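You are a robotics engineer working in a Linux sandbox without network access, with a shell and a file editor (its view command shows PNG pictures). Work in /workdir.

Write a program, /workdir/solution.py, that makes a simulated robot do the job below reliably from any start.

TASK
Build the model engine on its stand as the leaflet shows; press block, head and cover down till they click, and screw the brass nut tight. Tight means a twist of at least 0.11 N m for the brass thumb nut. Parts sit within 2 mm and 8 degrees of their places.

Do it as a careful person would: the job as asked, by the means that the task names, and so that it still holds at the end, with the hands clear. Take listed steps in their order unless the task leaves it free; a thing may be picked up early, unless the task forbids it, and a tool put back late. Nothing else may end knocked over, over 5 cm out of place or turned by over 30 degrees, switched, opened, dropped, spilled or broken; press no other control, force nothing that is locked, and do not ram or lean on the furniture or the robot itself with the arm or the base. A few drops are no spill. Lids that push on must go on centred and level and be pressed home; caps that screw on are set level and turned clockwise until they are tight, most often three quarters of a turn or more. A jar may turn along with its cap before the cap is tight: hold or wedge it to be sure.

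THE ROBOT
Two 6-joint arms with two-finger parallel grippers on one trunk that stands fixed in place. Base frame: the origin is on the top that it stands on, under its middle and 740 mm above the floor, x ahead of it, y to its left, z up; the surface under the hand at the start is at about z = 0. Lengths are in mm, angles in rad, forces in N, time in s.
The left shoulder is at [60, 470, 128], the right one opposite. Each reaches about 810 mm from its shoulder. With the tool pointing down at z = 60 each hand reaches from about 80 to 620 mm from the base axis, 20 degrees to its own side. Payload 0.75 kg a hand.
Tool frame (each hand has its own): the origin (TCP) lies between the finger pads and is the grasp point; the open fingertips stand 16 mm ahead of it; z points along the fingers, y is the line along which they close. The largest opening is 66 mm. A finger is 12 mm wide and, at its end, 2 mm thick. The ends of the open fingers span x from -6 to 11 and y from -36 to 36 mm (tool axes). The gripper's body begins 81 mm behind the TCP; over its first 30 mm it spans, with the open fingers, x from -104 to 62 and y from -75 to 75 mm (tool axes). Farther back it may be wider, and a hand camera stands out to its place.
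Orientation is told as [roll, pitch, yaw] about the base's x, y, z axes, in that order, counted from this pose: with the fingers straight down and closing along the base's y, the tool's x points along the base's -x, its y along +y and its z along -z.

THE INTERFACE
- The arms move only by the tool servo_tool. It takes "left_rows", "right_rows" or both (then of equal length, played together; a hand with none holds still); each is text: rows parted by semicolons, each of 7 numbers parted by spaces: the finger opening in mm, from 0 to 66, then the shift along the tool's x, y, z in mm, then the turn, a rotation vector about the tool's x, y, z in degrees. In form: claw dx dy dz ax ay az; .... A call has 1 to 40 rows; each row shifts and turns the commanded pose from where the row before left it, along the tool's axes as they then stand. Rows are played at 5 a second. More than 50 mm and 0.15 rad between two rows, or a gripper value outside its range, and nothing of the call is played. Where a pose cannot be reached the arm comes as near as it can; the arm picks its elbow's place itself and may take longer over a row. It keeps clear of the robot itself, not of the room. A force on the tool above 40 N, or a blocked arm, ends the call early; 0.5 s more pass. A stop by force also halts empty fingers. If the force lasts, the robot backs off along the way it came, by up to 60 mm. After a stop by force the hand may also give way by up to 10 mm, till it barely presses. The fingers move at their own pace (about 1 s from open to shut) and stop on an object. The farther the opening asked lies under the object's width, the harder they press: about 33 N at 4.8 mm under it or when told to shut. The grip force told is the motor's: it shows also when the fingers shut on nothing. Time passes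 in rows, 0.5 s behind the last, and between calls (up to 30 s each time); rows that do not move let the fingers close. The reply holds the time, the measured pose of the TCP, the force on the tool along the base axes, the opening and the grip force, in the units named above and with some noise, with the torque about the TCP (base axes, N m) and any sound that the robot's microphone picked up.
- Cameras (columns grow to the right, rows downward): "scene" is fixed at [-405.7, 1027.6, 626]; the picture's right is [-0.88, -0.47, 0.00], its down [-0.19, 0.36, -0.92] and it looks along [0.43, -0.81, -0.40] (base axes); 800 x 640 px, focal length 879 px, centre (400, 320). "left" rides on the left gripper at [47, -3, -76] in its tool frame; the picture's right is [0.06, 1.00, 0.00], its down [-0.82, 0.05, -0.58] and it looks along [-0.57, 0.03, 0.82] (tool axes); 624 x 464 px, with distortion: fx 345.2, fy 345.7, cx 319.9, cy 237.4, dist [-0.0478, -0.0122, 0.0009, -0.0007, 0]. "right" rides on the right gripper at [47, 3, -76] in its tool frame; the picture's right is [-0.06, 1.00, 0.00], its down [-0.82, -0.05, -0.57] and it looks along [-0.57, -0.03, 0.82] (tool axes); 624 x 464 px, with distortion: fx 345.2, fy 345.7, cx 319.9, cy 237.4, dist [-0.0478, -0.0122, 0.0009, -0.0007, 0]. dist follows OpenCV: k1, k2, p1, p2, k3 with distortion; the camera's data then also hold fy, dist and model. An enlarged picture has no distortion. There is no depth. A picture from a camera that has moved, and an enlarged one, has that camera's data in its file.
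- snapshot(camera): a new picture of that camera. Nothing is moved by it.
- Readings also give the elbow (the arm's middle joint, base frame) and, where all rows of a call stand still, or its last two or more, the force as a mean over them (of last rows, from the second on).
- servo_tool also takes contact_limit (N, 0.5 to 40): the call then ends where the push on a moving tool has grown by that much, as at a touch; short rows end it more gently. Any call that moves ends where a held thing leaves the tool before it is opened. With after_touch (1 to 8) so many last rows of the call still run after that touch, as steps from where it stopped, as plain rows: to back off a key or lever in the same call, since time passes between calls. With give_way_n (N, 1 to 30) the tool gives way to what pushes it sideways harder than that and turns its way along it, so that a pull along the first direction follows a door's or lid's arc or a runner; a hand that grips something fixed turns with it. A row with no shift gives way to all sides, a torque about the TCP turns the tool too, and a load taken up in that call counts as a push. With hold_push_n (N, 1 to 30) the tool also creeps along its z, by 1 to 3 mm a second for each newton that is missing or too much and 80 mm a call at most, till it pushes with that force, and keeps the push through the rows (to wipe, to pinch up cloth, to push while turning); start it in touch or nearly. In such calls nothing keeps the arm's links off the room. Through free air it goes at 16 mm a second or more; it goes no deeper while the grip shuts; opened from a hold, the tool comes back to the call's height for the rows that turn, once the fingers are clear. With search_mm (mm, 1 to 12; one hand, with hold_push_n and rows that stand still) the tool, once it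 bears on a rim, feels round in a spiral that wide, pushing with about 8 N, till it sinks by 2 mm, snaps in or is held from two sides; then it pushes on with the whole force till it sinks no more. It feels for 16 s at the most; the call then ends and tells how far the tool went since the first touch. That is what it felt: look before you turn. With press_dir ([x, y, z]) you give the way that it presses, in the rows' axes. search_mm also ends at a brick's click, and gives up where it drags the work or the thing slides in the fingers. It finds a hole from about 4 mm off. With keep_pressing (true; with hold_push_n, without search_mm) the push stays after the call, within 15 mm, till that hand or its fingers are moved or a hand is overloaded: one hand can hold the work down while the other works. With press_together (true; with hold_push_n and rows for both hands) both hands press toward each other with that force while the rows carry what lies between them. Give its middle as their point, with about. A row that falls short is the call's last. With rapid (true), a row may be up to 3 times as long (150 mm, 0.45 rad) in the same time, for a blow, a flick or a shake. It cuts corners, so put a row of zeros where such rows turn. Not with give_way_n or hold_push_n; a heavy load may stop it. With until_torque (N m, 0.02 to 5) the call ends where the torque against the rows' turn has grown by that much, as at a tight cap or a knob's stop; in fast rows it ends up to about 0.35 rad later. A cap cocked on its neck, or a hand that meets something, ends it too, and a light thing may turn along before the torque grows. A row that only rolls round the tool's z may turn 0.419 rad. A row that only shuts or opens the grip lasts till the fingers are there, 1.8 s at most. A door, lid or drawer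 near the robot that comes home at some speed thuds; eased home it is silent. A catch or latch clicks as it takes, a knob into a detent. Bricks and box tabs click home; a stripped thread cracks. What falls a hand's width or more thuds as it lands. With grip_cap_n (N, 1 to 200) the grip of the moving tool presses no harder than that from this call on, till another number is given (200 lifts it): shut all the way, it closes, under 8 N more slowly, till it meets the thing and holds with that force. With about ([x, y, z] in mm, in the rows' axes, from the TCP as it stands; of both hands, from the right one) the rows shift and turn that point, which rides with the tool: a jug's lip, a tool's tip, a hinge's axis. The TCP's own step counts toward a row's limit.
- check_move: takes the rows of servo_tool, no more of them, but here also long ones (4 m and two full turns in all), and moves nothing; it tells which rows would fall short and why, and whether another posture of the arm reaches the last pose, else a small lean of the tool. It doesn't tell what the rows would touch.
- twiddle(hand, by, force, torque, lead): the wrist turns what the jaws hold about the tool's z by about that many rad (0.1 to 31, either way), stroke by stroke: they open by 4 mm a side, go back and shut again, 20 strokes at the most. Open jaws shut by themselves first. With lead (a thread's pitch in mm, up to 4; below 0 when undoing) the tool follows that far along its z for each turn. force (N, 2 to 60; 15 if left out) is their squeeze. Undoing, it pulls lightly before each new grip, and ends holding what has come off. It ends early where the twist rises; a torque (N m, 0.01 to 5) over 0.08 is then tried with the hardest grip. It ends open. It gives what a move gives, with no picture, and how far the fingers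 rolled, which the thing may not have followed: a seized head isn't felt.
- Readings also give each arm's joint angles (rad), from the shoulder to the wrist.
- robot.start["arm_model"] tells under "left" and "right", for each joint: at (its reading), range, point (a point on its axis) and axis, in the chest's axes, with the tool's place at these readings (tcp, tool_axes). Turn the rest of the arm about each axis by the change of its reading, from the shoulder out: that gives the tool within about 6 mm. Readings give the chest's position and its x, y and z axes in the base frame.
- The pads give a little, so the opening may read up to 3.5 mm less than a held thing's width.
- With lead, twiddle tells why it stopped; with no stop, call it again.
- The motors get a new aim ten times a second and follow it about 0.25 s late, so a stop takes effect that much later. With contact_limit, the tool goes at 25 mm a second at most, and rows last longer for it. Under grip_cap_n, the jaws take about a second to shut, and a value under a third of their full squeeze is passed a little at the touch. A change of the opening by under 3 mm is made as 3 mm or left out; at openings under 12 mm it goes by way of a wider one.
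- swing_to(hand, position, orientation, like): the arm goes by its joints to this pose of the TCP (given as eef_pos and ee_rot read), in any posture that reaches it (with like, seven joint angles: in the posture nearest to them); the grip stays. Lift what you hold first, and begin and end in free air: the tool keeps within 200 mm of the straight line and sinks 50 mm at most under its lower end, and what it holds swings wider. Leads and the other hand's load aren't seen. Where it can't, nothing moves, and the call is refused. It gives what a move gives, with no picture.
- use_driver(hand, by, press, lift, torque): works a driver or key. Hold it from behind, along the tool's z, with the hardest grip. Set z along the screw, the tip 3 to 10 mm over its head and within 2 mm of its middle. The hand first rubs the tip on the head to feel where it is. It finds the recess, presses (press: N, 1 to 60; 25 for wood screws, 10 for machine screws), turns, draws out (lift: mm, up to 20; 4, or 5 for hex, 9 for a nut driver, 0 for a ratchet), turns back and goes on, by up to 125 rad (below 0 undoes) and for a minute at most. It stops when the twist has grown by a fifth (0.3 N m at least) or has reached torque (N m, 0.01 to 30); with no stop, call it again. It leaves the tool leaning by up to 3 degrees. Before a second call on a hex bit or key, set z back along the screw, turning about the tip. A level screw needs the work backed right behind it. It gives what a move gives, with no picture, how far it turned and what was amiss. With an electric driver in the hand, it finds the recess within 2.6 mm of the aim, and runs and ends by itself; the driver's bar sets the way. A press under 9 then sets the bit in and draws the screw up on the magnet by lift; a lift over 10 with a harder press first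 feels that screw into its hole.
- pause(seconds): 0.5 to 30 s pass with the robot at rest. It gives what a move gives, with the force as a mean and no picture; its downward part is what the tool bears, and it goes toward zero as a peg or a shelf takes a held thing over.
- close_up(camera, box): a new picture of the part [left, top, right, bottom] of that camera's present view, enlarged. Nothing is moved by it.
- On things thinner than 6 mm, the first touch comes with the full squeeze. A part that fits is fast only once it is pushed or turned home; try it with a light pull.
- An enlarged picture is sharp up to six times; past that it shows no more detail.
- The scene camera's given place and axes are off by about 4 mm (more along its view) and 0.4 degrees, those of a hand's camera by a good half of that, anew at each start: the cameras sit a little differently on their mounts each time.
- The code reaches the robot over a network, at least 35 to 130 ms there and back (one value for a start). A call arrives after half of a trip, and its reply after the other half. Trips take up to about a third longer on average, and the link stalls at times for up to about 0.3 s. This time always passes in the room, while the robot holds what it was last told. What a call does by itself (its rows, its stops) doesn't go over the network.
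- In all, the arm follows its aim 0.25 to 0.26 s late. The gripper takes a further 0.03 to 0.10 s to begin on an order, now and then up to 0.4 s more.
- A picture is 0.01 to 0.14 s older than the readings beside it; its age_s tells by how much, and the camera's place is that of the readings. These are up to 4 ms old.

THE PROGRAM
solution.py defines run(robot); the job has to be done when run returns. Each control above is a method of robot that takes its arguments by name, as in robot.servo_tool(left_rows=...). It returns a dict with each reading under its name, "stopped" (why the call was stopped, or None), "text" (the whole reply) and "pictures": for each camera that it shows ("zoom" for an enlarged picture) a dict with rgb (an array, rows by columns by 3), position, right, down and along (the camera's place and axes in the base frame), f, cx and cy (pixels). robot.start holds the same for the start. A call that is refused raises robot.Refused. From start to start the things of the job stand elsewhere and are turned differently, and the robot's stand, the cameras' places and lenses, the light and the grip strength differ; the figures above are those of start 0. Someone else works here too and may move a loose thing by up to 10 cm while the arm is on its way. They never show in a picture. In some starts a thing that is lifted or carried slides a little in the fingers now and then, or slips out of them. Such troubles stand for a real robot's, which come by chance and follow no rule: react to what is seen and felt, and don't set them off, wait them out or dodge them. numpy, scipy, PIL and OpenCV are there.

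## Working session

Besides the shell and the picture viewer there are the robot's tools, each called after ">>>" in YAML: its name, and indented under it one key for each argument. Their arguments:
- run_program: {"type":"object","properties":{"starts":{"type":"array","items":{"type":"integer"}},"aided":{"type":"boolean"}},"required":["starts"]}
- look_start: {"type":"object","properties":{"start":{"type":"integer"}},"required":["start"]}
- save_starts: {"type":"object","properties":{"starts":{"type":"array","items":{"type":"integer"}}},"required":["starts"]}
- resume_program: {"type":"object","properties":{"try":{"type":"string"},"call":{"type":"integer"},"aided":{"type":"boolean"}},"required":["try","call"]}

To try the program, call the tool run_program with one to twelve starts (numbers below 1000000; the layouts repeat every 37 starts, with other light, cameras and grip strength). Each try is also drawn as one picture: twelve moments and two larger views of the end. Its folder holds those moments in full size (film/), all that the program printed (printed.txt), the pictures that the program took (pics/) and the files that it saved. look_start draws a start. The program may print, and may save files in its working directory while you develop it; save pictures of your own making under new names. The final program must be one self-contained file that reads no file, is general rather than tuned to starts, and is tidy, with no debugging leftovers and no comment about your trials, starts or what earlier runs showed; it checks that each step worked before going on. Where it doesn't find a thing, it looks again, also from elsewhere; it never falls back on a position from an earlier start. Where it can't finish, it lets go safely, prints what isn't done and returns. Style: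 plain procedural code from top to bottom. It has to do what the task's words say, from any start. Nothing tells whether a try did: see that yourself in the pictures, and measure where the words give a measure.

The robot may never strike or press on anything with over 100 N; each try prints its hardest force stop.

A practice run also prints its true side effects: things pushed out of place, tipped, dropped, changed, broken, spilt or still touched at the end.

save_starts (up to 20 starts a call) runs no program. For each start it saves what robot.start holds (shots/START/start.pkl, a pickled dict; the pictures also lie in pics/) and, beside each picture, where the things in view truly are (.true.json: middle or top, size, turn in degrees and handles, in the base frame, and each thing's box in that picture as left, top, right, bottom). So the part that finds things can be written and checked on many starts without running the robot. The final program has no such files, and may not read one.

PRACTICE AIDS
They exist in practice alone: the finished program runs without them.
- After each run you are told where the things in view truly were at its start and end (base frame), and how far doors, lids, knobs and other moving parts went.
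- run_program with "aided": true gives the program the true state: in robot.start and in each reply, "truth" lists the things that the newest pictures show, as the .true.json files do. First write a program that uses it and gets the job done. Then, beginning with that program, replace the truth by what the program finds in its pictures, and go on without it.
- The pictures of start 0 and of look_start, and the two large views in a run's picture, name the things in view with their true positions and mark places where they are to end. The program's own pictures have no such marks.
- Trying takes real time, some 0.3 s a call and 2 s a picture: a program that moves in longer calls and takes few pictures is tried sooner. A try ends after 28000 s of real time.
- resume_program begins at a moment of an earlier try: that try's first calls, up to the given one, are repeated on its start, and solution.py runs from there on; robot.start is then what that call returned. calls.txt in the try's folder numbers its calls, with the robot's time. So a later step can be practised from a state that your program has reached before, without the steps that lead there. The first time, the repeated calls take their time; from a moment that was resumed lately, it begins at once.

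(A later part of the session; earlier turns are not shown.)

>>> run_program:
  starts: [65,66,73,39,78,72,68,61,64,37]
  aided: true

```text
start 65: the program ran to its end; ended at 2025 s after 1269 calls; force stops 0; side effects: none; picture: runs/060_start65/film.png
truly, at the start (base frame, mm): crankshaft middle [285.0, 223.0, 34.0], turned -90.0 degrees; piston middle [212.0, 290.0, 36.0], turned -90.0 degrees; piston middle [212.0, 242.0, 36.0], turned -90.0 degrees; piston middle [178.0, 200.0, 22.0], turned 14.0 degrees; piston middle [212.0, 146.0, 36.0], turned -90.0 degrees; camshaft middle [258.0, -208.0, 25.0], turned -90.0 degrees; camshaft middle [308.0, -208.0, 25.0], turned -90.0 degrees; spark plug boot middle [178.0, 135.0, 23.0], turned 14.0 degrees; spark plug boot middle [268.0, -326.0, 13.0], turned 121.0 degrees; spark plug boot middle [202.0, -214.0, 25.0], turned -90.0 degrees; spark plug boot middle [217.0, -287.0, 23.0], turned -135.0 degrees; air cleaner middle [396.0, -252.0, 17.0], turned -84.0 degrees; cylinder block middle [400.0, 224.0, 37.0], turned -12.0 degrees; cylinder head middle [411.0, 45.0, 39.0], turned -90.0 degrees; cam cover middle [420.0, -135.0, 24.0], turned -90.0 degrees; brass thumb nut middle [398.0, -322.0, 12.0], turned 0.0 degrees
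truly, at the end (base frame, mm): crankshaft middle [249.0, 4.0, 68.0], turned -90.0 degrees; camshaft middle [235.0, -4.0, 167.0], turned -90.0 degrees; camshaft middle [263.0, -5.0, 167.0], turned -90.0 degrees; spark plug boot middle [248.0, 46.0, 189.0], turned 56.0 degrees; spark plug boot middle [249.0, -38.0, 189.0], turned 95.0 degrees; spark plug boot middle [248.0, -10.0, 189.0], turned -152.0 degrees; spark plug boot middle [248.0, 18.0, 189.0], turned -20.0 degrees; air cleaner middle [306.0, 5.0, 171.0], turned 71.0 degrees; cylinder block middle [248.0, 4.0, 106.0], turned -90.0 degrees; cylinder head middle [271.0, 4.0, 163.0], turned -90.0 degrees; cam cover middle [248.0, 4.0, 172.0], turned -90.0 degrees; brass thumb nut middle [306.0, 4.0, 185.0], turned 88.0 degrees; folded blue t-shirt middle [260.0, 703.0, 31.0], turned -89.0 degrees; folded blue t-shirt middle [263.0, 707.0, 10.0], turned -91.0 degrees; engine project board middle [320.0, 5.0, 20.0], turned -90.0 degrees; engine stand middle [263.0, 4.0, 76.0], turned -90.0 degrees
Setback: the boot is not where it was
All parts are fitted.
The nut is tight.

start 66: the program ran to its end; ended at 2238 s after 1394 calls; force stops 0; side effects: none; picture: runs/060_start66/film.png
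truly, at the start (base frame, mm): crankshaft middle [185.0, 223.0, 34.0], turned -90.0 degrees; piston middle [112.0, 290.0, 36.0], turned -90.0 degrees; piston middle [84.0, 248.0, 22.0], turned -171.0 degrees; piston middle [238.0, 306.0, 22.0], turned -5.0 degrees; piston middle [59.0, 177.0, 23.0], turned 118.0 degrees; camshaft middle [158.0, -208.0, 25.0], turned -90.0 degrees; camshaft middle [208.0, -208.0, 25.0], turned -90.0 degrees; spark plug boot middle [233.0, 168.0, 23.0], turned -136.0 degrees; spark plug boot middle [294.0, -356.0, 13.0], turned -60.0 degrees; spark plug boot middle [103.0, -285.0, 23.0], turned -124.0 degrees; spark plug boot middle [108.0, -330.0, 7.0], turned 1.0 degrees; air cleaner middle [220.0, -329.0, 13.0], turned -82.0 degrees; cylinder block middle [290.0, 223.0, 48.0], turned -90.0 degrees; cylinder head middle [311.0, 45.0, 39.0], turned -90.0 degrees; cam cover middle [320.0, -135.0, 24.0], turned -90.0 degrees; brass thumb nut middle [264.0, -122.0, 17.0], turned 177.0 degrees
truly, at the end (base frame, mm): crankshaft middle [150.0, 5.0, 68.0], turned -90.0 degrees; camshaft middle [136.0, -4.0, 167.0], turned -90.0 degrees; camshaft middle [163.0, -3.0, 167.0], turned -90.0 degrees; spark plug boot middle [149.0, 47.0, 189.0], turned -118.0 degrees; spark plug boot middle [149.0, -37.0, 189.0], turned -35.0 degrees; spark plug boot middle [150.0, 19.0, 189.0], turned -14.0 degrees; spark plug boot middle [150.0, -8.0, 189.0], turned 178.0 degrees; air cleaner middle [207.0, 5.0, 171.0], turned 172.0 degrees; cylinder block middle [149.0, 5.0, 106.0], turned -90.0 degrees; cylinder head middle [172.0, 5.0, 163.0], turned -90.0 degrees; cam cover middle [149.0, 5.0, 172.0], turned -90.0 degrees; brass thumb nut middle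 [207.0, 5.0, 185.0], turned -161.0 degrees; engine leaflet middle [489.0, -58.0, 133.0], turned -92.0 degrees; folded blue t-shirt middle [160.0, 703.0, 31.0], turned -89.0 degrees
All parts are fitted.
The nut is tight.

start 73: the program ran to its end; ended at 2318 s after 1367 calls; force stops 0; side effects: none; picture: runs/060_start73/film.png
truly, at the start (base frame, mm): crankshaft middle [285.0, 223.0, 34.0], turned -90.0 degrees; piston middle [258.0, 327.0, 21.0], turned -8.0 degrees; piston middle [179.0, 231.0, 21.0], turned 4.0 degrees; piston middle [166.0, 188.0, 21.0], turned 88.0 degrees; piston middle [212.0, 146.0, 36.0], turned -90.0 degrees; camshaft middle [258.0, -209.0, 25.0], turned -90.0 degrees; camshaft middle [308.0, -209.0, 25.0], turned -90.0 degrees; spark plug boot middle [364.0, -200.0, 23.0], turned -170.0 degrees; spark plug boot middle [282.0, -304.0, 23.0], turned 98.0 degrees; spark plug boot middle [205.0, -384.0, 7.0], turned -12.0 degrees; spark plug boot middle [202.0, -256.0, 25.0], turned -90.0 degrees; air cleaner middle [420.0, -326.0, 14.0], turned -174.0 degrees; cylinder block middle [390.0, 223.0, 48.0], turned -90.0 degrees; cylinder head middle [411.0, 45.0, 39.0], turned -90.0 degrees; cam cover middle [420.0, -135.0, 24.0], turned -90.0 degrees; brass thumb nut middle [362.0, -127.0, 17.0], turned 55.0 degrees
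truly, at the end (base frame, mm): crankshaft middle [249.0, 5.0, 68.0], turned -90.0 degrees; camshaft middle [234.0, -3.0, 167.0], turned -90.0 degrees; spark plug boot middle [248.0, 48.0, 189.0], turned -61.0 degrees; spark plug boot middle [248.0, 19.0, 189.0], turned -11.0 degrees; spark plug boot middle [248.0, -36.0, 189.0], turned -50.0 degrees; spark plug boot middle [248.0, -9.0, 189.0], turned -20.0 degrees; air cleaner middle [307.0, 5.0, 171.0], turned -131.0 degrees; cylinder block middle [248.0, 5.0, 106.0], turned -90.0 degrees; cylinder head middle [271.0, 5.0, 163.0], turned -90.0 degrees; cam cover middle [248.0, 5.0, 172.0], turned -90.0 degrees; brass thumb nut middle [306.0, 5.0, 185.0], turned -54.0 degrees; folded blue t-shirt middle [260.0, 703.0, 31.0], turned -89.0 degrees; folded blue t-shirt middle [263.0, 707.0, 10.0], turned -91.0 degrees; engine project board middle [320.0, 5.0, 20.0], turned -90.0 degrees; engine stand middle [263.0, 5.0, 76.0], turned -90.0 degrees
Setback: the boot has moved
Setback: the boot is not where it was
Setback: the boot is not home
All parts are fitted.
The nut is tight.

start 39: the program ran to its end; ended at 2269 s after 1357 calls; force stops 1, the hardest at 48 N; side effects: none; picture: runs/060_start39/film.png
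truly, at the start (base frame, mm): crankshaft middle [248.0, 232.0, 28.0], turned -96.0 degrees; piston middle [152.0, 220.0, 21.0], turned -161.0 degrees; piston middle [60.0, 245.0, 14.0], turned -104.0 degrees; piston middle [146.0, 139.0, 21.0], turned -9.0 degrees; camshaft middle [158.0, -208.0, 25.0], turned -90.0 degrees; camshaft middle [268.0, -333.0, 13.0], turned 28.0 degrees; spark plug boot middle [244.0, -187.0, 23.0], turned -170.0 degrees; spark plug boot middle [80.0, 158.0, 23.0], turned -9.0 degrees; air cleaner middle [377.0, -294.0, 15.0], turned 133.0 degrees; cylinder block middle [340.0, 195.0, 37.0], turned -87.0 degrees; cylinder head middle [311.0, 45.0, 39.0], turned -90.0 degrees; cam cover middle [320.0, -135.0, 24.0], turned -90.0 degrees; brass thumb nut middle [261.0, -141.0, 17.0], turned -22.0 degrees; engine leaflet middle [485.0, 5.0, 133.0], turned -90.0 degrees; engine project board middle [220.0, 5.0, 20.0], turned -90.0 degrees; engine stand middle [163.0, 5.0, 76.0], turned -90.0 degrees
truly, at the end (base frame, mm): crankshaft middle [149.0, 3.0, 68.0], turned -90.0 degrees; camshaft middle [162.0, -5.0, 167.0], turned -91.0 degrees; camshaft middle [135.0, -5.0, 167.0], turned -91.0 degrees; spark plug boot middle [149.0, 17.0, 189.0], turned 156.0 degrees; spark plug boot middle [149.0, 46.0, 189.0], turned -38.0 degrees; spark plug boot middle [149.0, -10.0, 189.0], turned -115.0 degrees; spark plug boot middle [148.0, -38.0, 189.0], turned -23.0 degrees; air cleaner middle [207.0, 3.0, 171.0], turned 141.0 degrees; cylinder block middle [149.0, 4.0, 106.0], turned -91.0 degrees; cylinder head middle [172.0, 3.0, 163.0], turned -91.0 degrees; cam cover middle [149.0, 4.0, 172.0], turned -91.0 degrees; brass thumb nut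 middle [207.0, 3.0, 185.0], turned -26.0 degrees; engine leaflet middle [485.0, 5.0, 133.0], turned -90.0 degrees
Setback: the piston has moved
Setback: the piston is not where it was
Setback: the piston is not home
Setback: the right arm was stopped: stopped in row 4 (right hand): the force on the tool passed its limit at 48 N (the readings are from after the stop); the commanded pose is now the measured one
All parts are fitted.
The nut is tight.

start 78: the program ran to its end; ended at 2159 s after 1323 calls; force stops 0; side effects: none; picture: runs/060_start78/film.png
truly, at the start (base frame, mm): crankshaft middle [185.0, 223.0, 34.0], turned -90.0 degrees; piston middle [112.0, 290.0, 36.0], turned -90.0 degrees; piston middle [186.0, 410.0, 23.0], turned -125.0 degrees; piston middle [70.0, 319.0, 22.0], turned 81.0 degrees; piston middle [81.0, 160.0, 22.0], turned -10.0 degrees; camshaft middle [158.0, -209.0, 25.0], turned -90.0 degrees; camshaft middle [208.0, -209.0, 25.0], turned -90.0 degrees; spark plug boot middle [109.0, -321.0, 13.0], turned 14.0 degrees; spark plug boot middle [73.0, -113.0, 23.0], turned 96.0 degrees; spark plug boot middle [98.0, -283.0, 23.0], turned 170.0 degrees; spark plug boot middle [102.0, -256.0, 25.0], turned -90.0 degrees; air cleaner middle [330.0, -302.0, 17.0], turned -119.0 degrees; cylinder block middle [299.0, 217.0, 37.0], turned 104.0 degrees; cylinder head middle [311.0, 45.0, 39.0], turned -90.0 degrees; cam cover middle [300.0, -137.0, 24.0], turned -67.0 degrees; brass thumb nut middle [266.0, -326.0, 8.0], turned -83.0 degrees
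truly, at the end (base frame, mm): crankshaft middle [149.0, 5.0, 68.0], turned -90.0 degrees; camshaft middle [135.0, -4.0, 167.0], turned -90.0 degrees; camshaft middle [163.0, -4.0, 167.0], turned -90.0 degrees; spark plug boot middle [149.0, -37.0, 189.0], turned -88.0 degrees; spark plug boot middle [149.0, 46.0, 189.0], turned 174.0 degrees; spark plug boot middle [149.0, 19.0, 189.0], turned -79.0 degrees; spark plug boot middle [149.0, -9.0, 189.0], turned 2.0 degrees; air cleaner middle [207.0, 5.0, 171.0], turned -46.0 degrees; cylinder block middle [149.0, 5.0, 106.0], turned -90.0 degrees; cylinder head middle [172.0, 5.0, 163.0], turned -90.0 degrees; cam cover middle [149.0, 5.0, 172.0], turned -90.0 degrees; brass thumb nut middle [207.0, 5.0, 185.0], turned 78.0 degrees; engine leaflet middle [492.0, -12.0, 133.0], turned -91.0 degrees; folded blue t-shirt middle [160.0, 703.0, 31.0], turned -89.0 degrees
Setback: the nut is not where it was
All parts are fitted.
The nut is tight.

start 72: the program ran to its end; ended at 1993 s after 1172 calls; force stops 0; side effects: none; picture: runs/060_start72/film.png
truly, at the start (base frame, mm): crankshaft middle [185.0, 223.0, 34.0], turned -90.0 degrees; piston middle [112.0, 290.0, 36.0], turned -90.0 degrees; piston middle [112.0, 242.0, 36.0], turned -90.0 degrees; piston middle [63.0, 285.0, 23.0], turned -53.0 degrees; piston middle [82.0, 175.0, 21.0], turned 179.0 degrees; camshaft middle [158.0, -208.0, 25.0], turned -90.0 degrees; camshaft middle [229.0, -250.0, 19.0], turned -57.0 degrees; spark plug boot middle [313.0, -230.0, 23.0], turned 11.0 degrees; spark plug boot middle [252.0, -148.0, 23.0], turned -129.0 degrees; air cleaner middle [336.0, -305.0, 17.0], turned 135.0 degrees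; cylinder block middle [290.0, 223.0, 48.0], turned -90.0 degrees; cylinder head middle [294.0, 44.0, 39.0], turned 93.0 degrees; cam cover middle [320.0, -135.0, 24.0], turned -90.0 degrees; brass thumb nut middle [58.0, -326.0, 7.0], turned 72.0 degrees; engine leaflet middle [498.0, -7.0, 133.0], turned -89.0 degrees; engine project board middle [220.0, 5.0, 20.0], turned -90.0 degrees
truly, at the end (base frame, mm): crankshaft middle [149.0, 6.0, 68.0], turned -90.0 degrees; camshaft middle [135.0, -3.0, 167.0], turned -90.0 degrees; spark plug boot middle [149.0, 20.0, 189.0], turned -19.0 degrees; spark plug boot middle [148.0, 48.0, 189.0], turned 35.0 degrees; spark plug boot middle [149.0, -35.0, 189.0], turned -47.0 degrees; spark plug boot middle [149.0, -7.0, 189.0], turned -107.0 degrees; air cleaner middle [206.0, 7.0, 171.0], turned -155.0 degrees; cylinder block middle [149.0, 6.0, 106.0], turned -90.0 degrees; cylinder head middle [171.0, 6.0, 163.0], turned -90.0 degrees; cam cover middle [149.0, 6.0, 172.0], turned -90.0 degrees; brass thumb nut middle [207.0, 7.0, 185.0], turned 159.0 degrees; engine leaflet middle [498.0, -7.0, 133.0], turned -89.0 degrees
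All parts are fitted.
The nut is tight.

start 68: the program ran to its end; ended at 1930 s after 1169 calls; force stops 0; side effects: none; picture: runs/060_start68/film.png
truly, at the start (base frame, mm): crankshaft middle [285.0, 223.0, 34.0], turned -90.0 degrees; piston middle [233.0, 322.0, 21.0], turned 67.0 degrees; piston middle [212.0, 242.0, 36.0], turned -90.0 degrees; piston middle [159.0, 156.0, 23.0], turned 164.0 degrees; piston middle [164.0, 116.0, 23.0], turned -82.0 degrees; camshaft middle [258.0, -208.0, 25.0], turned -90.0 degrees; camshaft middle [308.0, -208.0, 25.0], turned -90.0 degrees; spark plug boot middle [236.0, -113.0, 23.0], turned 162.0 degrees; spark plug boot middle [350.0, -66.0, 23.0], turned -124.0 degrees; spark plug boot middle [202.0, -214.0, 25.0], turned -90.0 degrees; spark plug boot middle [236.0, -407.0, 7.0], turned 43.0 degrees; air cleaner middle [479.0, -325.0, 13.0], turned 5.0 degrees; cylinder block middle [390.0, 223.0, 48.0], turned -90.0 degrees; cylinder head middle [411.0, 45.0, 39.0], turned -90.0 degrees; cam cover middle [420.0, -135.0, 24.0], turned -90.0 degrees; brass thumb nut middle [353.0, -131.0, 17.0], turned -39.0 degrees
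truly, at the end (base frame, mm): crankshaft middle [249.0, 5.0, 68.0], turned -90.0 degrees; camshaft middle [235.0, -3.0, 167.0], turned -90.0 degrees; camshaft middle [263.0, -3.0, 167.0], turned -90.0 degrees; spark plug boot middle [249.0, 19.0, 189.0], turned 134.0 degrees; spark plug boot middle [249.0, 47.0, 189.0], turned -164.0 degrees; spark plug boot middle [249.0, -9.0, 189.0], turned 9.0 degrees; spark plug boot middle [249.0, -36.0, 189.0], turned 1.0 degrees; air cleaner middle [306.0, 5.0, 171.0], turned 41.0 degrees; cylinder block middle [249.0, 5.0, 106.0], turned -90.0 degrees; cylinder head middle [272.0, 5.0, 163.0], turned -90.0 degrees; cam cover middle [249.0, 5.0, 172.0], turned -90.0 degrees; brass thumb nut middle [307.0, 5.0, 185.0], turned 4.0 degrees; folded blue t-shirt middle [260.0, 703.0, 31.0], turned -89.0 degrees; folded blue t-shirt middle [263.0, 707.0, 10.0], turned -91.0 degrees; engine leaflet middle [583.0, -61.0, 133.0], turned -90.0 degrees; engine project board middle [320.0, 5.0, 20.0], turned -90.0 degrees
Setback: the cover has slipped from the fingers
All parts are fitted.
The nut is tight.

start 61: the program ran to its end; ended at 2071 s after 1218 calls; force stops 0; side effects: none; picture: runs/060_start61/film.png
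truly, at the start (base frame, mm): crankshaft middle [288.0, 315.0, 27.0], turned 168.0 degrees; piston middle [149.0, 284.0, 22.0], turned 168.0 degrees; piston middle [78.0, 308.0, 21.0], turned -34.0 degrees; piston middle [184.0, 122.0, 33.0], turned 105.0 degrees; piston middle [177.0, 334.0, 23.0], turned 52.0 degrees; camshaft middle [158.0, -208.0, 25.0], turned -90.0 degrees; camshaft middle [208.0, -208.0, 25.0], turned -90.0 degrees; spark plug boot middle [71.0, -225.0, 23.0], turned 172.0 degrees; spark plug boot middle [243.0, -325.0, 13.0], turned 100.0 degrees; spark plug boot middle [36.0, -277.0, 7.0], turned -75.0 degrees; spark plug boot middle [105.0, -314.0, 23.0], turned -70.0 degrees; air cleaner middle [360.0, -274.0, 17.0], turned -98.0 degrees; cylinder block middle [286.0, 198.0, 37.0], turned 129.0 degrees; cylinder head middle [311.0, 45.0, 39.0], turned -90.0 degrees; cam cover middle [310.0, -125.0, 24.0], turned -90.0 degrees; brass thumb nut middle [253.0, -284.0, 17.0], turned -63.0 degrees
truly, at the end (base frame, mm): crankshaft middle [149.0, 4.0, 68.0], turned -90.0 degrees; camshaft middle [162.0, -4.0, 167.0], turned -90.0 degrees; camshaft middle [134.0, -5.0, 167.0], turned -90.0 degrees; spark plug boot middle [148.0, 46.0, 189.0], turned -126.0 degrees; spark plug boot middle [149.0, 18.0, 189.0], turned -162.0 degrees; spark plug boot middle [148.0, -38.0, 189.0], turned 16.0 degrees; spark plug boot middle [148.0, -10.0, 189.0], turned -161.0 degrees; air cleaner middle [207.0, 3.0, 171.0], turned -73.0 degrees; cylinder block middle [148.0, 4.0, 106.0], turned -90.0 degrees; cylinder head middle [171.0, 3.0, 163.0], turned -90.0 degrees; cam cover middle [148.0, 4.0, 172.0], turned -90.0 degrees; brass thumb nut middle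 [206.0, 3.0, 185.0], turned -158.0 degrees; engine leaflet middle [486.0, 37.0, 133.0], turned -90.0 degrees; folded blue t-shirt middle [160.0, 703.0, 31.0], turned -89.0 degrees
Setback: the piston has moved
All parts are fitted.
The nut is tight.

start 64: the program ran to its end; ended at 1876 s after 1171 calls; force stops 0; side effects: none; picture: runs/060_start64/film.png
truly, at the start (base frame, mm): crankshaft middle [285.0, 223.0, 34.0], turned -90.0 degrees; piston middle [212.0, 290.0, 36.0], turned -90.0 degrees; piston middle [212.0, 242.0, 36.0], turned -90.0 degrees; piston middle [169.0, 130.0, 22.0], turned 43.0 degrees; piston middle [387.0, 316.0, 22.0], turned 80.0 degrees; camshaft middle [258.0, -208.0, 25.0], turned -90.0 degrees; camshaft middle [308.0, -208.0, 25.0], turned -90.0 degrees; spark plug boot middle [369.0, -59.0, 23.0], turned -99.0 degrees; spark plug boot middle [371.0, -292.0, 23.0], turned 136.0 degrees; spark plug boot middle [202.0, -214.0, 25.0], turned -90.0 degrees; spark plug boot middle [226.0, -302.0, 23.0], turned -47.0 degrees; cylinder block middle [390.0, 223.0, 48.0], turned -90.0 degrees; cylinder head middle [411.0, 45.0, 39.0], turned -90.0 degrees; cam cover middle [420.0, -135.0, 24.0], turned -90.0 degrees; brass thumb nut middle [355.0, -184.0, 17.0], turned 117.0 degrees; engine stand middle [263.0, 5.0, 76.0], turned -90.0 degrees
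truly, at the end (base frame, mm): crankshaft middle [249.0, 5.0, 68.0], turned -90.0 degrees; camshaft middle [235.0, -3.0, 167.0], turned -89.0 degrees; camshaft middle [263.0, -2.0, 167.0], turned -89.0 degrees; spark plug boot middle [249.0, 20.0, 189.0], turned -95.0 degrees; spark plug boot middle [248.0, 48.0, 189.0], turned -110.0 degrees; spark plug boot middle [250.0, -36.0, 189.0], turned -48.0 degrees; spark plug boot middle [249.0, -8.0, 189.0], turned -135.0 degrees; air cleaner middle [307.0, 7.0, 171.0], turned -46.0 degrees; cylinder block middle [249.0, 6.0, 106.0], turned -89.0 degrees; cylinder head middle [272.0, 6.0, 163.0], turned -89.0 degrees; cam cover middle [249.0, 6.0, 172.0], turned -89.0 degrees; brass thumb nut middle [307.0, 6.0, 185.0], turned -29.0 degrees; engine project board middle [320.0, 5.0, 20.0], turned -90.0 degrees; engine stand middle [264.0, 6.0, 76.0], turned -90.0 degrees
All parts are fitted.
The nut is tight.

start 37: the program ran to its end; ended at 2096 s after 1288 calls; force stops 0; side effects: none; picture: runs/060_start37/film.png
truly, at the start (base frame, mm): crankshaft middle [185.0, 223.0, 34.0], turned -90.0 degrees; piston middle [66.0, 290.0, 14.0], turned 102.0 degrees; piston middle [112.0, 242.0, 36.0], turned -90.0 degrees; piston middle [64.0, 228.0, 23.0], turned -28.0 degrees; piston middle [77.0, 156.0, 22.0], turned -12.0 degrees; camshaft middle [95.0, -313.0, 16.0], turned 180.0 degrees; camshaft middle [208.0, -209.0, 25.0], turned -90.0 degrees; spark plug boot middle [288.0, -261.0, 23.0], turned 173.0 degrees; spark plug boot middle [146.0, -200.0, 23.0], turned 9.0 degrees; spark plug boot middle [33.0, -257.0, 13.0], turned -115.0 degrees; air cleaner middle [327.0, -319.0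, 16.0], turned -63.0 degrees; cylinder block middle [305.0, 200.0, 37.0], turned -79.0 degrees; cylinder head middle [311.0, 45.0, 39.0], turned -90.0 degrees; cam cover middle [297.0, -144.0, 24.0], turned 60.0 degrees; brass thumb nut middle [262.0, -303.0, 17.0], turned 119.0 degrees; engine leaflet middle [492.0, 13.0, 133.0], turned -89.0 degrees
truly, at the end (base frame, mm): crankshaft middle [149.0, 5.0, 68.0], turned -90.0 degrees; camshaft middle [135.0, -2.0, 167.0], turned -90.0 degrees; camshaft middle [163.0, -2.0, 167.0], turned -89.0 degrees; spark plug boot middle [149.0, 20.0, 189.0], turned 98.0 degrees; spark plug boot middle [148.0, 49.0, 189.0], turned 52.0 degrees; spark plug boot middle [149.0, -7.0, 189.0], turned -52.0 degrees; spark plug boot middle [149.0, -35.0, 189.0], turned -153.0 degrees; air cleaner middle [207.0, 6.0, 171.0], turned -159.0 degrees; cylinder block middle [149.0, 6.0, 106.0], turned -90.0 degrees; cylinder head middle [172.0, 6.0, 163.0], turned -90.0 degrees; cam cover middle [149.0, 6.0, 172.0], turned -90.0 degrees; brass thumb nut middle [207.0, 7.0, 185.0], turned 38.0 degrees; engine leaflet middle [492.0, 13.0, 133.0], turned -89.0 degrees; folded blue t-shirt middle [160.0, 703.0, 31.0], turned -89.0 degrees
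All parts are fitted.
The nut is tight.
```

```bash
cd /workdir && ls && cat final.py && wc -l src/*.py && grep -E "SETBACK|CRASH|thud|crash|EASED" runs/060_*/dbg.txt | head -40
```

```text
an1.py
an10.py
an11.py
an12.py
an13.py
an14.py
an15.py
an2.py
an3.py
an4.py
an5.py
an6.py
an7.py
an8.py
an9.py
b.sh
bt.py
build.sh
cache
ct.py
ct2.py
ct3.py
dev.py
dims.py
e1.py
e2.py
ev.py
ev.sh
exp1.py
exp2.py
exp3.py
exp4.py
final.py
fingers.py
jl.py
jx.py
jy.py
jz.py
lg.sh
loc007.pkl
mk.sh
mkcache.py
mkthings.py
mock.py
models.tpl
mont.py
nt.py
old
orth.py
pics
plot.py
pt.py
rp.py
runs
shots
solution.py
src
start0
sub.py
survey.py
survey2.py
sv.py
t1.py
t2.py
t3.py
t4.py
t5.py
t6.py
t7.py
t8.py
t9.py
tri.py
v
views009.pkl
x_boot.txt
x_crank.txt
x_crank2.txt
x_exp.py
x_log.py
x_nut.py
x_probe.py
x_rep.py
x_survey.py
x_try.py
"""solution.py = src without the logging lines."""
import ast,glob,re,builtins
s=''.join(open(f).read().rstrip('\n')+'\n\n\n' for f in sorted(glob.glob('/workdir/src/*.py'))).rstrip('\n')+'\n'
s=''.join(l for l in s.splitlines(True) if not re.match(r'\s+(dbg|show)\(',l))
tree=ast.parse(s)
open('/workdir/solution.py','w').write(s)
top={n.name for n in tree.body if isinstance(n,(ast.FunctionDef,ast.ClassDef))}|{x.id for n in tree.body if isinstance(n,ast.Assign) for t in n.targets for x in ast.walk(t) if isinstance(x,ast.Name)}|{(a.asname or a.name) for n in tree.body if isinstance(n,(ast.Import,ast.ImportFrom)) for a in n.names}
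loads={x.id for x in ast.walk(tree) if isinstance(x,ast.Name) and isinstance(x.ctx,ast.Load)}
print('unused top:',top-loads)
for f in tree.body:
    if isinstance(f,ast.FunctionDef):
        st={x.id for x in ast.walk(f) if isinstance(x,ast.Name) and isinstance(x.ctx,ast.Store)}|{x.arg for x in ast.walk(f) if isinstance(x,ast.arg)}|{x.name for x in ast.walk(f) if isinstance(x,(ast.FunctionDef,ast.ExceptHandler)) and x is not f and x.name}
        ld={x.id for x in ast.walk(f) if isinstance(x,ast.Name) and isinstance(x.ctx,ast.Load)}
        if st-ld-{'_'}: print('unused in',f.name,st-ld-{'_'})
        if ld-st-top-set(dir(builtins)): print('undefined in',f.name,ld-st-top-set(dir(builtins)))
print(len(s.splitlines()),'lines; long:',[(i+1,len(l)) for i,l in enumerate(s.splitlines()) if len(l)>128])
    98 src/00_base.py
   131 src/10_shape.py
   144 src/20_parts.py
   138 src/30_vision.py
   317 src/40_arm.py
   194 src/50_see.py
   217 src/60_find.py
   120 src/70_plan.py
   203 src/75_look.py
   354 src/80_hand.py
   155 src/90_job.py
  2071 total
runs/060_start39/dbg.txt:[305 521] SETBACK the piston has moved
runs/060_start39/dbg.txt:[311 535] SETBACK the piston is not where it was
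runs/060_start39/dbg.txt:[484 824] SETBACK the piston is not home
runs/060_start39/dbg.txt:[674 1126] SETBACK the right arm was stopped: stopped in row 4 (right hand): the force on the tool passed its limit at 48 N (the readings are from after the stop); the commanded pose is now the measured one
runs/060_start61/dbg.txt:[327 590] SETBACK the piston has moved
runs/060_start65/dbg.txt:[847 1311] SETBACK the boot is not where it was
runs/060_start68/dbg.txt:[524 823] SETBACK the cover has slipped from the fingers
runs/060_start73/dbg.txt:[903 1475] SETBACK the boot has moved
runs/060_start73/dbg.txt:[909 1482] SETBACK the boot is not where it was
runs/060_start73/dbg.txt:[1238 2085] SETBACK the boot is not home
runs/060_start78/dbg.txt:[1069 1692] SETBACK the nut is not where it was
```

```bash
cd /workdir && cat src/00_base.py src/10_shape.py src/20_parts.py
```

```text
"""Builds the model engine on its stand, in the leaflet's order.

The hand cameras do all the measuring. The mat's grid and the stand tell where a hand truly is; simple models of the
parts, fitted to colours and edges, tell where the parts lie, how they sit in the fingers and whether they are home.
Lengths are in mm and angles in rad. A pose is a 4 x 4 matrix, a small motion six numbers (shift, then turn).
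"""
import contextlib
import itertools
from types import SimpleNamespace as Record

import cv2
import numpy as np
from scipy.ndimage import gaussian_filter1d
from scipy.optimize import least_squares
from scipy.spatial.transform import Rotation

# ---------------------------------------------------------------------------------------------------------------------
# Poses
# ---------------------------------------------------------------------------------------------------------------------

X, Y, Z = np.eye(3)
DOWN = np.diag([-1.0, 1.0, -1.0])
DICE = np.random.default_rng(1)
norm = np.linalg.norm


def unit(v):
    return v / np.maximum(norm(v, axis=-1, keepdims=True), 1e-9)


def rot(v):
    return Rotation.from_rotvec(np.nan_to_num(v).reshape(-1, 3)).as_matrix().reshape(np.shape(v) + (3,))


def rotvec(R):
    return Rotation.from_matrix(R.reshape(-1, 3, 3)).as_rotvec().reshape(R.shape[:-1])


def pose(R=np.eye(3), p=(0, 0, 0)):
    T = np.zeros(np.broadcast_shapes(np.shape(R)[:-2], np.shape(p)[:-1]) + (4, 4))
    T[..., :3, :3], T[..., :3, 3], T[..., 3, 3] = R, p, 1
    return T


def shift(x, y, z):
    return pose(p=(x, y, z))


def turn(v):
    return pose(rot(v))


def inv(T):
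    return np.linalg.inv(T)


def apply(T, points):
    return np.asarray(points, float) @ np.swapaxes(T[..., :3, :3], -1, -2) + T[..., None, :3, 3]


def point(T, p):
    return T[..., :3, :3] @ np.asarray(p, float) + T[..., :3, 3]


def nudge(T, motion):
    """The pose shifted, and turned about its own origin, along the outer axes."""
    return pose(rot(motion[..., 3:]) @ T[..., :3, :3], T[..., :3, 3] + motion[..., :3])


def offset(A, B):
    """The motion that nudges A into B."""
    return np.concatenate([(B - A)[..., :3, 3], rotvec(B[..., :3, :3] @ np.swapaxes(A[..., :3, :3], -1, -2))], -1)


def angle(a, b):
    return np.arccos(np.clip(np.sum(a * b, -1), -1, 1))


def swing(a, b):
    """The least turn that takes direction a to direction b."""
    return rot(unit(np.cross(a, b + [1e-7, 2e-7, 3e-7])) * angle(a, b)[..., None])


def spread(shifts, turns, R=np.eye(3)):
    """The covariance of a motion, from its standard deviations along the axes R."""
    A = np.kron(np.eye(2), R) * np.r_[shifts * np.ones(3), turns * np.ones(3)]
    return A @ A.T


def climb(score, T, doubt, rounds, count):
    """Seeks the best pose by drawing ever closer round the best guesses. score rates many poses at once."""
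    for _ in range(rounds):
        motions = DICE.normal(size=(count, 6)) @ np.linalg.cholesky(doubt).T
        best = motions[np.argsort(-score(nudge(T, motions)))[:count // 6]]
        T, doubt = nudge(T, best.mean(0)), 0.3 * doubt + 0.7 * best.T @ best / len(best)
    return T


# ---------------------------------------------------------------------------------------------------------------------
# Shapes: solids (for hiding and for clearance), marks (edges and lines to look for) and skin (painted surface points)
# ---------------------------------------------------------------------------------------------------------------------

EDGE, DARK_LINE, LIGHT_LINE = range(3)
PLAIN, GREEN, WOOD, BROWN, BLUE, RED, ORANGE, YELLOW, BRASS, GREY, DARK, STEEL = range(12)


def spaced(a, b, step):
    count = max(1, int(norm(np.subtract(b, a)) / step + 0.51))
    return np.linspace(a, b, 2 * count + 1)[1::2]


def line(a, b, look=EDGE, step=4):
    P = spaced(a, b, step)
    return [("marks", np.c_[P, np.tile([*unit(np.subtract(b, a)), look], (len(P), 1))])]


def ring(radius, at, look=EDGE):
    a = spaced(0, 2 * np.pi, min(0.6, 2.5 / radius))
    out = np.c_[np.cos(a), np.sin(a), 0 * a]
    return [("marks", np.c_[apply(at, out * radius), np.cross(Z, out) @ at[:3, :3].T, 0 * a + look])]


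def frame(low, high, step=4):
    corners = np.array(list(itertools.product(*zip(low, high))), float)
    pairs = [(a, b) for a, b in itertools.combinations(np.unique(corners, axis=0), 2) if np.sum(a != b) == 1]
    return sum((line(a, b, step=step) for a, b in pairs), [])


def slab(low, high, paint=PLAIN):
    low, high = np.minimum(low, high), np.maximum(low, high)
    size = high - low
    pieces = [("solids", [[*shift(*-(low + high) / 2).ravel(), *size / 2, 0, 0]])]
    for axis, side in itertools.product(range(3), (-1, 1)):
        ticks = [spaced(a, b, max(6, (b - a) / 25)) for a, b in zip(low, high)]
        ticks[axis] = [high[axis] if side > 0 else low[axis]]
        P = np.array(list(itertools.product(*ticks)))
        facet = [*np.eye(3)[axis] * side, size.prod() / size[axis] / len(P), paint]
        pieces.append(("skin", np.c_[P, np.tile(facet, (len(P), 1))]))
    return pieces


def box(low, high, paint=PLAIN):
    return slab(low, high, paint) + frame(low, high)


def lathe(profile, side=PLAIN, face=None, at=np.eye(4), rims=None):
    """A round solid from its profile of (radius, height) pairs; rims lists the pairs that show as an edge."""
    pieces = []
    closed = [(0, profile[0][1]), *profile, (0, profile[-1][1])]
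    for (r0, z0), (r1, z1) in zip(closed, closed[1:]):
        if z1 > z0:
            wide = max(r0, r1)
            place = inv(at @ shift(0, 0, (z0 + z1) / 2))
            pieces.append(("solids", [[*place.ravel(), wide, wide, (z1 - z0) / 2, r0, r1]]))
        slope = unit(np.array([z1 - z0, r0 - r1]))
        levels = spaced((r0, z0), (r1, z1), 3.5)
        for r, z in levels:
            a = spaced(0, 2 * np.pi, min(1, 3.5 / r))
            out = np.c_[np.cos(a), np.sin(a), 0 * a]
            area = 2 * np.pi * r * np.hypot(r1 - r0, z1 - z0) / len(levels) / len(a)
            paint = side if z1 > z0 or face is None else face
            normals = (out * slope[0] + Z * slope[1]) @ at[:3, :3].T
            pieces.append(("skin", np.c_[apply(at, out * r + Z * z), normals, 0 * a + area, 0 * a + paint]))
    for index in range(len(profile)) if rims is None else rims:
        pieces += ring(profile[index][0], at @ shift(0, 0, profile[index][1]))
    return pieces


def rod(radius, z0, z1, side=PLAIN, face=None, at=np.eye(4), rims=None):
    return lathe([(radius, z0), (radius, z1)], side, face, at, rims)


def within(solids, points):
    """The points in each solid's own frame, as an array of solids by 3 by points."""
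    into = solids[:, :16].reshape(-1, 4, 4)
    return into[:, :3, :3] @ np.transpose(points) + into[:, :3, 3:]


def pierce(solids, start, end, grow):
    """For each solid and each line from start to end, the share of the line that lies before it: 1 for a miss."""
    half = np.maximum(solids[:, 16:19, None] + grow, 1e-3)
    r0, r1 = solids[:, 19:20], solids[:, 20:21]
    p = within(solids, start)
    d = within(solids, end) - p + 1e-9
    middle, reach = -p / d, half / abs(d)
    near, far = np.maximum((middle - reach).max(1), 0), np.minimum((middle + reach).min(1), 1)
    met = r0 + r1 == 0
    if not met.all():
        closest = -np.sum(p[:, :2] * d[:, :2], 1) / np.sum(d[:, :2] ** 2, 1)
        for t in near, np.clip(closest, near, far), far:
            x, y, z = np.moveaxis(p + t[:, None] * d, 1, 0)
            met = met | (x * x + y * y < ((r0 + r1) / 2 + (r1 - r0) / 2 * z / half[:, 2] + grow) ** 2)
    return np.where(met & (near < far), near, 1)


def distance(solids, points):
    """How far each point is outside the solids."""
    p = within(solids, points)
    beyond = abs(p) - solids[:, 16:19, None]
    turned = solids[:, 19] > 0
    beyond[turned, 0] = norm(p[turned, :2], axis=1) - solids[turned, 16:17]
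    beyond[turned, 1] = -np.inf
    return (norm(np.maximum(beyond, 0), axis=1) + np.minimum(beyond.max(1), 0)).min(0)


def shape(*groups):
    solids, marks, skin = (np.vstack([rows for name, rows in sum(groups, []) if name == key] + [np.zeros((0, width))])
                           for key, width in (("solids", 21), ("marks", 7), ("skin", 8)))
    skin = DICE.permutation(skin[distance(solids, skin[:, :3] + 2.1 * skin[:, 3:6]) > 0])
    middle = (skin[:, :3].min(0) + skin[:, :3].max(0)) / 2
    return Record(solids=solids, marks=marks, skin=skin, middle=middle, half=np.ptp(skin[:, :3], axis=0) / 2,
                  radius=norm(skin[:, :3] - middle, axis=1).max() + 3)


def contours(solids, eye):
    """Marks along the lines where round solids curve out of the eye's sight."""
    rows = [np.zeros((0, 7))]
    for solid in solids[(solids[:, 19] > 0) & (solids[:, 18] > 0.9)]:
        into, half, r0, r1 = solid[:16].reshape(4, 4), *solid[18:]
        e = point(into, eye)
        cosine = ((r0 + r1) / 2 + (r1 - r0) / 2 * e[2] / half) / max(np.hypot(e[0], e[1]), 1e-6)
        if abs(cosine) < 0.95:
            for a in np.arctan2(e[1], e[0]) + np.arccos(cosine) * np.array([-1, 1]):
                out = np.array([np.cos(a), np.sin(a), 0])
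                ends = (np.array([out * r0 - Z * half, out * r1 + Z * half]) - into[:3, 3]) @ into[:3, :3]
                rows.append(line(*ends, step=2.5)[0][1])
    return np.vstack(rows)


# ---------------------------------------------------------------------------------------------------------------------
# The kit. The world's frame is the mat's: origin in the middle of its top, x to the robot's right, y away from it.
# Round parts have their axis along their own z.
# ---------------------------------------------------------------------------------------------------------------------

MAT = np.array([318.0, 148.0])
TABLE = -10.0
BORES = (-42, -14, 14, 42)
SIDES = (-1, 1)
CORNERS = list(itertools.product(SIDES, SIDES))
RACKS = dict(piston=[(x, -108, 27) for x in (-285, -237, -189, -141)], boot=[(x, -118, 13) for x in (135, 177, 219, 261)])
SUMP = shift(0, -72, 58)


def dowels(z):
    return sum((lathe([(2.5, z), (2.5, z + 5), (0.7, z + 9)], STEEL, at=shift(s * 61, -19, 0)) for s in SIDES), [])


def mat_shape():
    pitch = MAT / (16, 7.5)
    grid = [line((x, -118, 0), (x, 138, 0), LIGHT_LINE, 9.9) for x in np.arange(-15, 16) * pitch[0]]
    grid += [line((-298 if y > -118 else -100, y, 0), (298, y, 0), LIGHT_LINE, 9.9) for y in np.arange(-6.5, 7) * pitch[1]]
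    racks = [box((-303, -122, 0), (-123, -94, 27), WOOD), box((119.5, -131, 0), (277, -105, 13), WOOD)]
    racks += [ring(radius, shift(*p)) for kind, radius in (("piston", 6.4), ("boot", 4.5)) for p in RACKS[kind]]
    cradles = [(x, -35, 5.5, 13, 19, 29) for x in (-279, -157)]
    cradles += [(x, y, 3.5, 10, 11, 19) for x in (150, 260) for y in (-62, -12)]
    for x, y, gap, wide, bed, top in cradles:
        racks += [slab((x - 4, y - gap, 0), (x + 4, y + gap, bed), WOOD)]
        racks += [slab((x - 4, y + s * gap, 0), (x + 4, y + s * wide, top), WOOD) for s in SIDES]
    return shape(frame((*-MAT, 0), (*MAT, 0), 5), *grid, *racks)


def plinth_shape():
    return shape(slab((-95, -48, -58), (95, 78, -41.3)), frame((-95, -48, -41.3), (95, 78, -41.3)))


def sump_shape():
    ends = [box((s * 56, t * 6.7, -18), (s * 66, t * 27, 0)) for s, t in CORNERS]
    walls = [box((-56, s * 21, -18), (56, s * 27, 0)) for s in SIDES]
    return shape(slab((-66, -28, -41), (66, 28, -18)), rod(3.5, -41, 74, at=shift(0, 58, 0)), *ends, *walls, dowels(0))


def crank_shape():
    webs = [rod(13.6, x + s * 7.5 - 2.25, x + s * 7.5 + 2.25, DARK) for x in BORES for s in SIDES]
    return shape(rod(22.7, -76, -68, DARK), lathe([(12.9, 67.3), (10.9, 72), (12.9, 76)], DARK, rims=(0, 2)),
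                 rod(5, -68, -52, STEEL, rims=()), rod(5, 52, 67.3, STEEL, rims=()), *webs)


def cam_shape():
    lobes = [rod(4.85, -2, 2, DARK, at=turn(Z * np.pi * quarter / 2) @ shift(1.2, 0, z + s * 3.5))
             for z, quarter in zip(BORES, (0, 3, 1, 2)) for s in SIDES]
    collars = [rod(6.05, s * 49.5 - 1.5, s * 49.5 + 1.5, STEEL) for s in SIDES]
    return shape(rod(3.55, -58.8, 68, STEEL), rod(10.9, 68, 76, BRASS), *lobes, *collars)


def block_shape():
    bores = [ring(12.4, shift(x, 0, 66)) for x in BORES]
    plugs = [rod(5.8, 27, 27.6, BRASS, at=shift(x, 0, 44.6) @ turn(X * np.pi / 2), rims=(1,)) for x in BORES]
    _, *outside = box((-66, -27, 0), (66, 27, 66), BLUE)
    inside = [slab((-66, a, 0), (66, b, top))[0] for a, b, top in ((-27, -12.4, 66), (-27, 27, 64.5), (12.4, 27, 66))]
    return shape(outside, inside, frame((-56, -21, 0), (56, 21, 0)), *bores, *plugs, dowels(66))


def head_shape():
    tappets = [rod(3.1, 24, 26, BRASS, at=shift(x + s * 5, t * 14, 0), rims=(1,)) for x in BORES for s, t in CORNERS]
    forks = [slab((s * 52, t * 14 + u * 3.4, 24), (s * 58, t * 14 + u * 9, 39), STEEL) for s, t in CORNERS for u in SIDES]
    stud = shift(0, 58, 0)
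    return shape(box((-66, -27, 0), (66, 27, 24), STEEL), slab((-21, 27, 6), (21, 44, 20), STEEL),
                 slab((-13, 45, 8), (13, 71, 28), BRASS), rod(14, 28, 30, STEEL, GREY, stud, rims=(1,)),
                 rod(2.4, 30, 57, STEEL, at=stud, rims=()), *tappets, *forks)


def cover_shape():
    holes = [ring(4.3, shift(x, 0, 28)) for x in BORES]
    stripes = [line((-60, s * y + t * 0.6, 28.6), (60, s * y + t * 0.6, 28.6), step=12)
               for s, t in CORNERS for y in (13, 17, 21)]
    notches = [frame((66, s * 9.5, 0), (66, s * 18.5, 18), 2) for s in SIDES]
    return shape(box((-66, -27, 0), (66, 27, 28), RED), *holes, *stripes, *notches)


def piston_shape():
    return shape(lathe([(10, 1), (11.6, 3), (11.6, 22.2), (10.9, 23)], STEEL, rims=(0, 3)),
                 lathe([(2, -23), (5.4, -20), (5.4, -17.5), (3.3, -14.5), (3.3, 1)], STEEL, rims=(0, 1)),
                 *[ring(11.6, shift(0, 0, z), DARK_LINE) for z in (15, 17.5, 20)])


def boot_shape():
    return shape(lathe([(7, -2.4), (7, 10.9), (5.5, 13)], YELLOW),
                 lathe([(2.2, -12.8), (4, -10.3), (4, -2.4)], GREY, rims=(0, 2)))


def cleaner_shape():
    return shape(rod(25, -7, -5, STEEL, GREY), rod(24, -5, 5, ORANGE, rims=()), rod(25, 5, 7, STEEL, GREY),
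                 *[ring(3, shift(0, 0, s * 7)) for s in SIDES])


def nut_shape():
    return shape(lathe([(12.4, -2.5), (13, -1.8), (13, 5.7), (12.4, 6.5)], BRASS, rims=(1, 3)),
                 rod(6, -6.5, -2.5, BRASS, rims=(0,)), *[ring(2.8, shift(0, 0, s * 6.5)) for s in SIDES])


def room_shape():
    """The table, the board under the mat, and the space behind the leaflet that the arms stay out of."""
    return shape(slab((-900, -600, -60), (900, 600, TABLE)), slab((*-MAT - 2, TABLE), (*MAT + 2, 0)),
                 slab((-900, 380, TABLE), (900, 600, 900)), slab((-900, 170, 520), (900, 600, 900)))


def robot_shape():
    """The arms' feet, the camera mast and the bounds of the room on both sides, in the robot's base frame."""
    feet = [lathe([(112, 0), (112, 22), (66, 22), (66, 85), (50, 85), (50, 160)], DARK, at=shift(60, s * 470, 0), rims=())
            for s in SIDES]
    heels = [slab((-140, s * 415, 0), (0, s * 525, 60)) for s in SIDES]
    walls = [slab((-400, y, 0), (900, y + 200, 900)) for y in (-820, 800)]
    return shape(*feet, *heels, *walls, lathe([(52, 0), (52, 70), (38, 70), (38, 120)], rims=()),
                 rod(25, 0, 700, at=shift(0, 0, 100) @ turn(-0.3 * Y), rims=()))


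def leaflet_shape():
    """The sheet, leaning back on its wedge."""
    corners = [(-210, 0, 4.5), (210, 0, 4.5), (210, 140, 266), (-210, 140, 266)]
    wedge = [slab((-210, 0.53 * z, z), (210, 193, z + 12)) for z in range(0, 264, 12)]
    return shape(*wedge, *[line(corners[k - 1], corners[k], step=8) for k in range(4)])


def finger_corners(width, back):
    """The corners of one finger's cross-section, so far back from its tip."""
    return np.array([(2.5 + s * (4.4 + 0.3 * back), width / 2 + y, 15.3 - back)
                     for s in SIDES for y in (0.085 * back - 0.4, min(2.2 + 0.4 * back, 27))])


def finger_shape():
    return shape(*[slab(finger_corners(0, back)[0], finger_corners(0, back)[3] + 5 * Z) for back in range(5, 90, 5)])


def palm_shape():
    return shape(slab((-28, -75, -104), (35, 75, -73)), slab((-108, -28, -130), (62, 28, -77)), rod(42, -240, -100))


SHAPES = dict(room=room_shape(), robot=robot_shape(), leaflet=leaflet_shape(), mat=mat_shape(), plinth=plinth_shape(),
              sump=sump_shape(), crank=crank_shape(), block=block_shape(), piston=piston_shape(), head=head_shape(), cam=cam_shape(),
              cover=cover_shape(), boot=boot_shape(), cleaner=cleaner_shape(), nut=nut_shape(), finger=finger_shape(),
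              palm=palm_shape(), forearm=shape(rod(45, 0, 300)))
```

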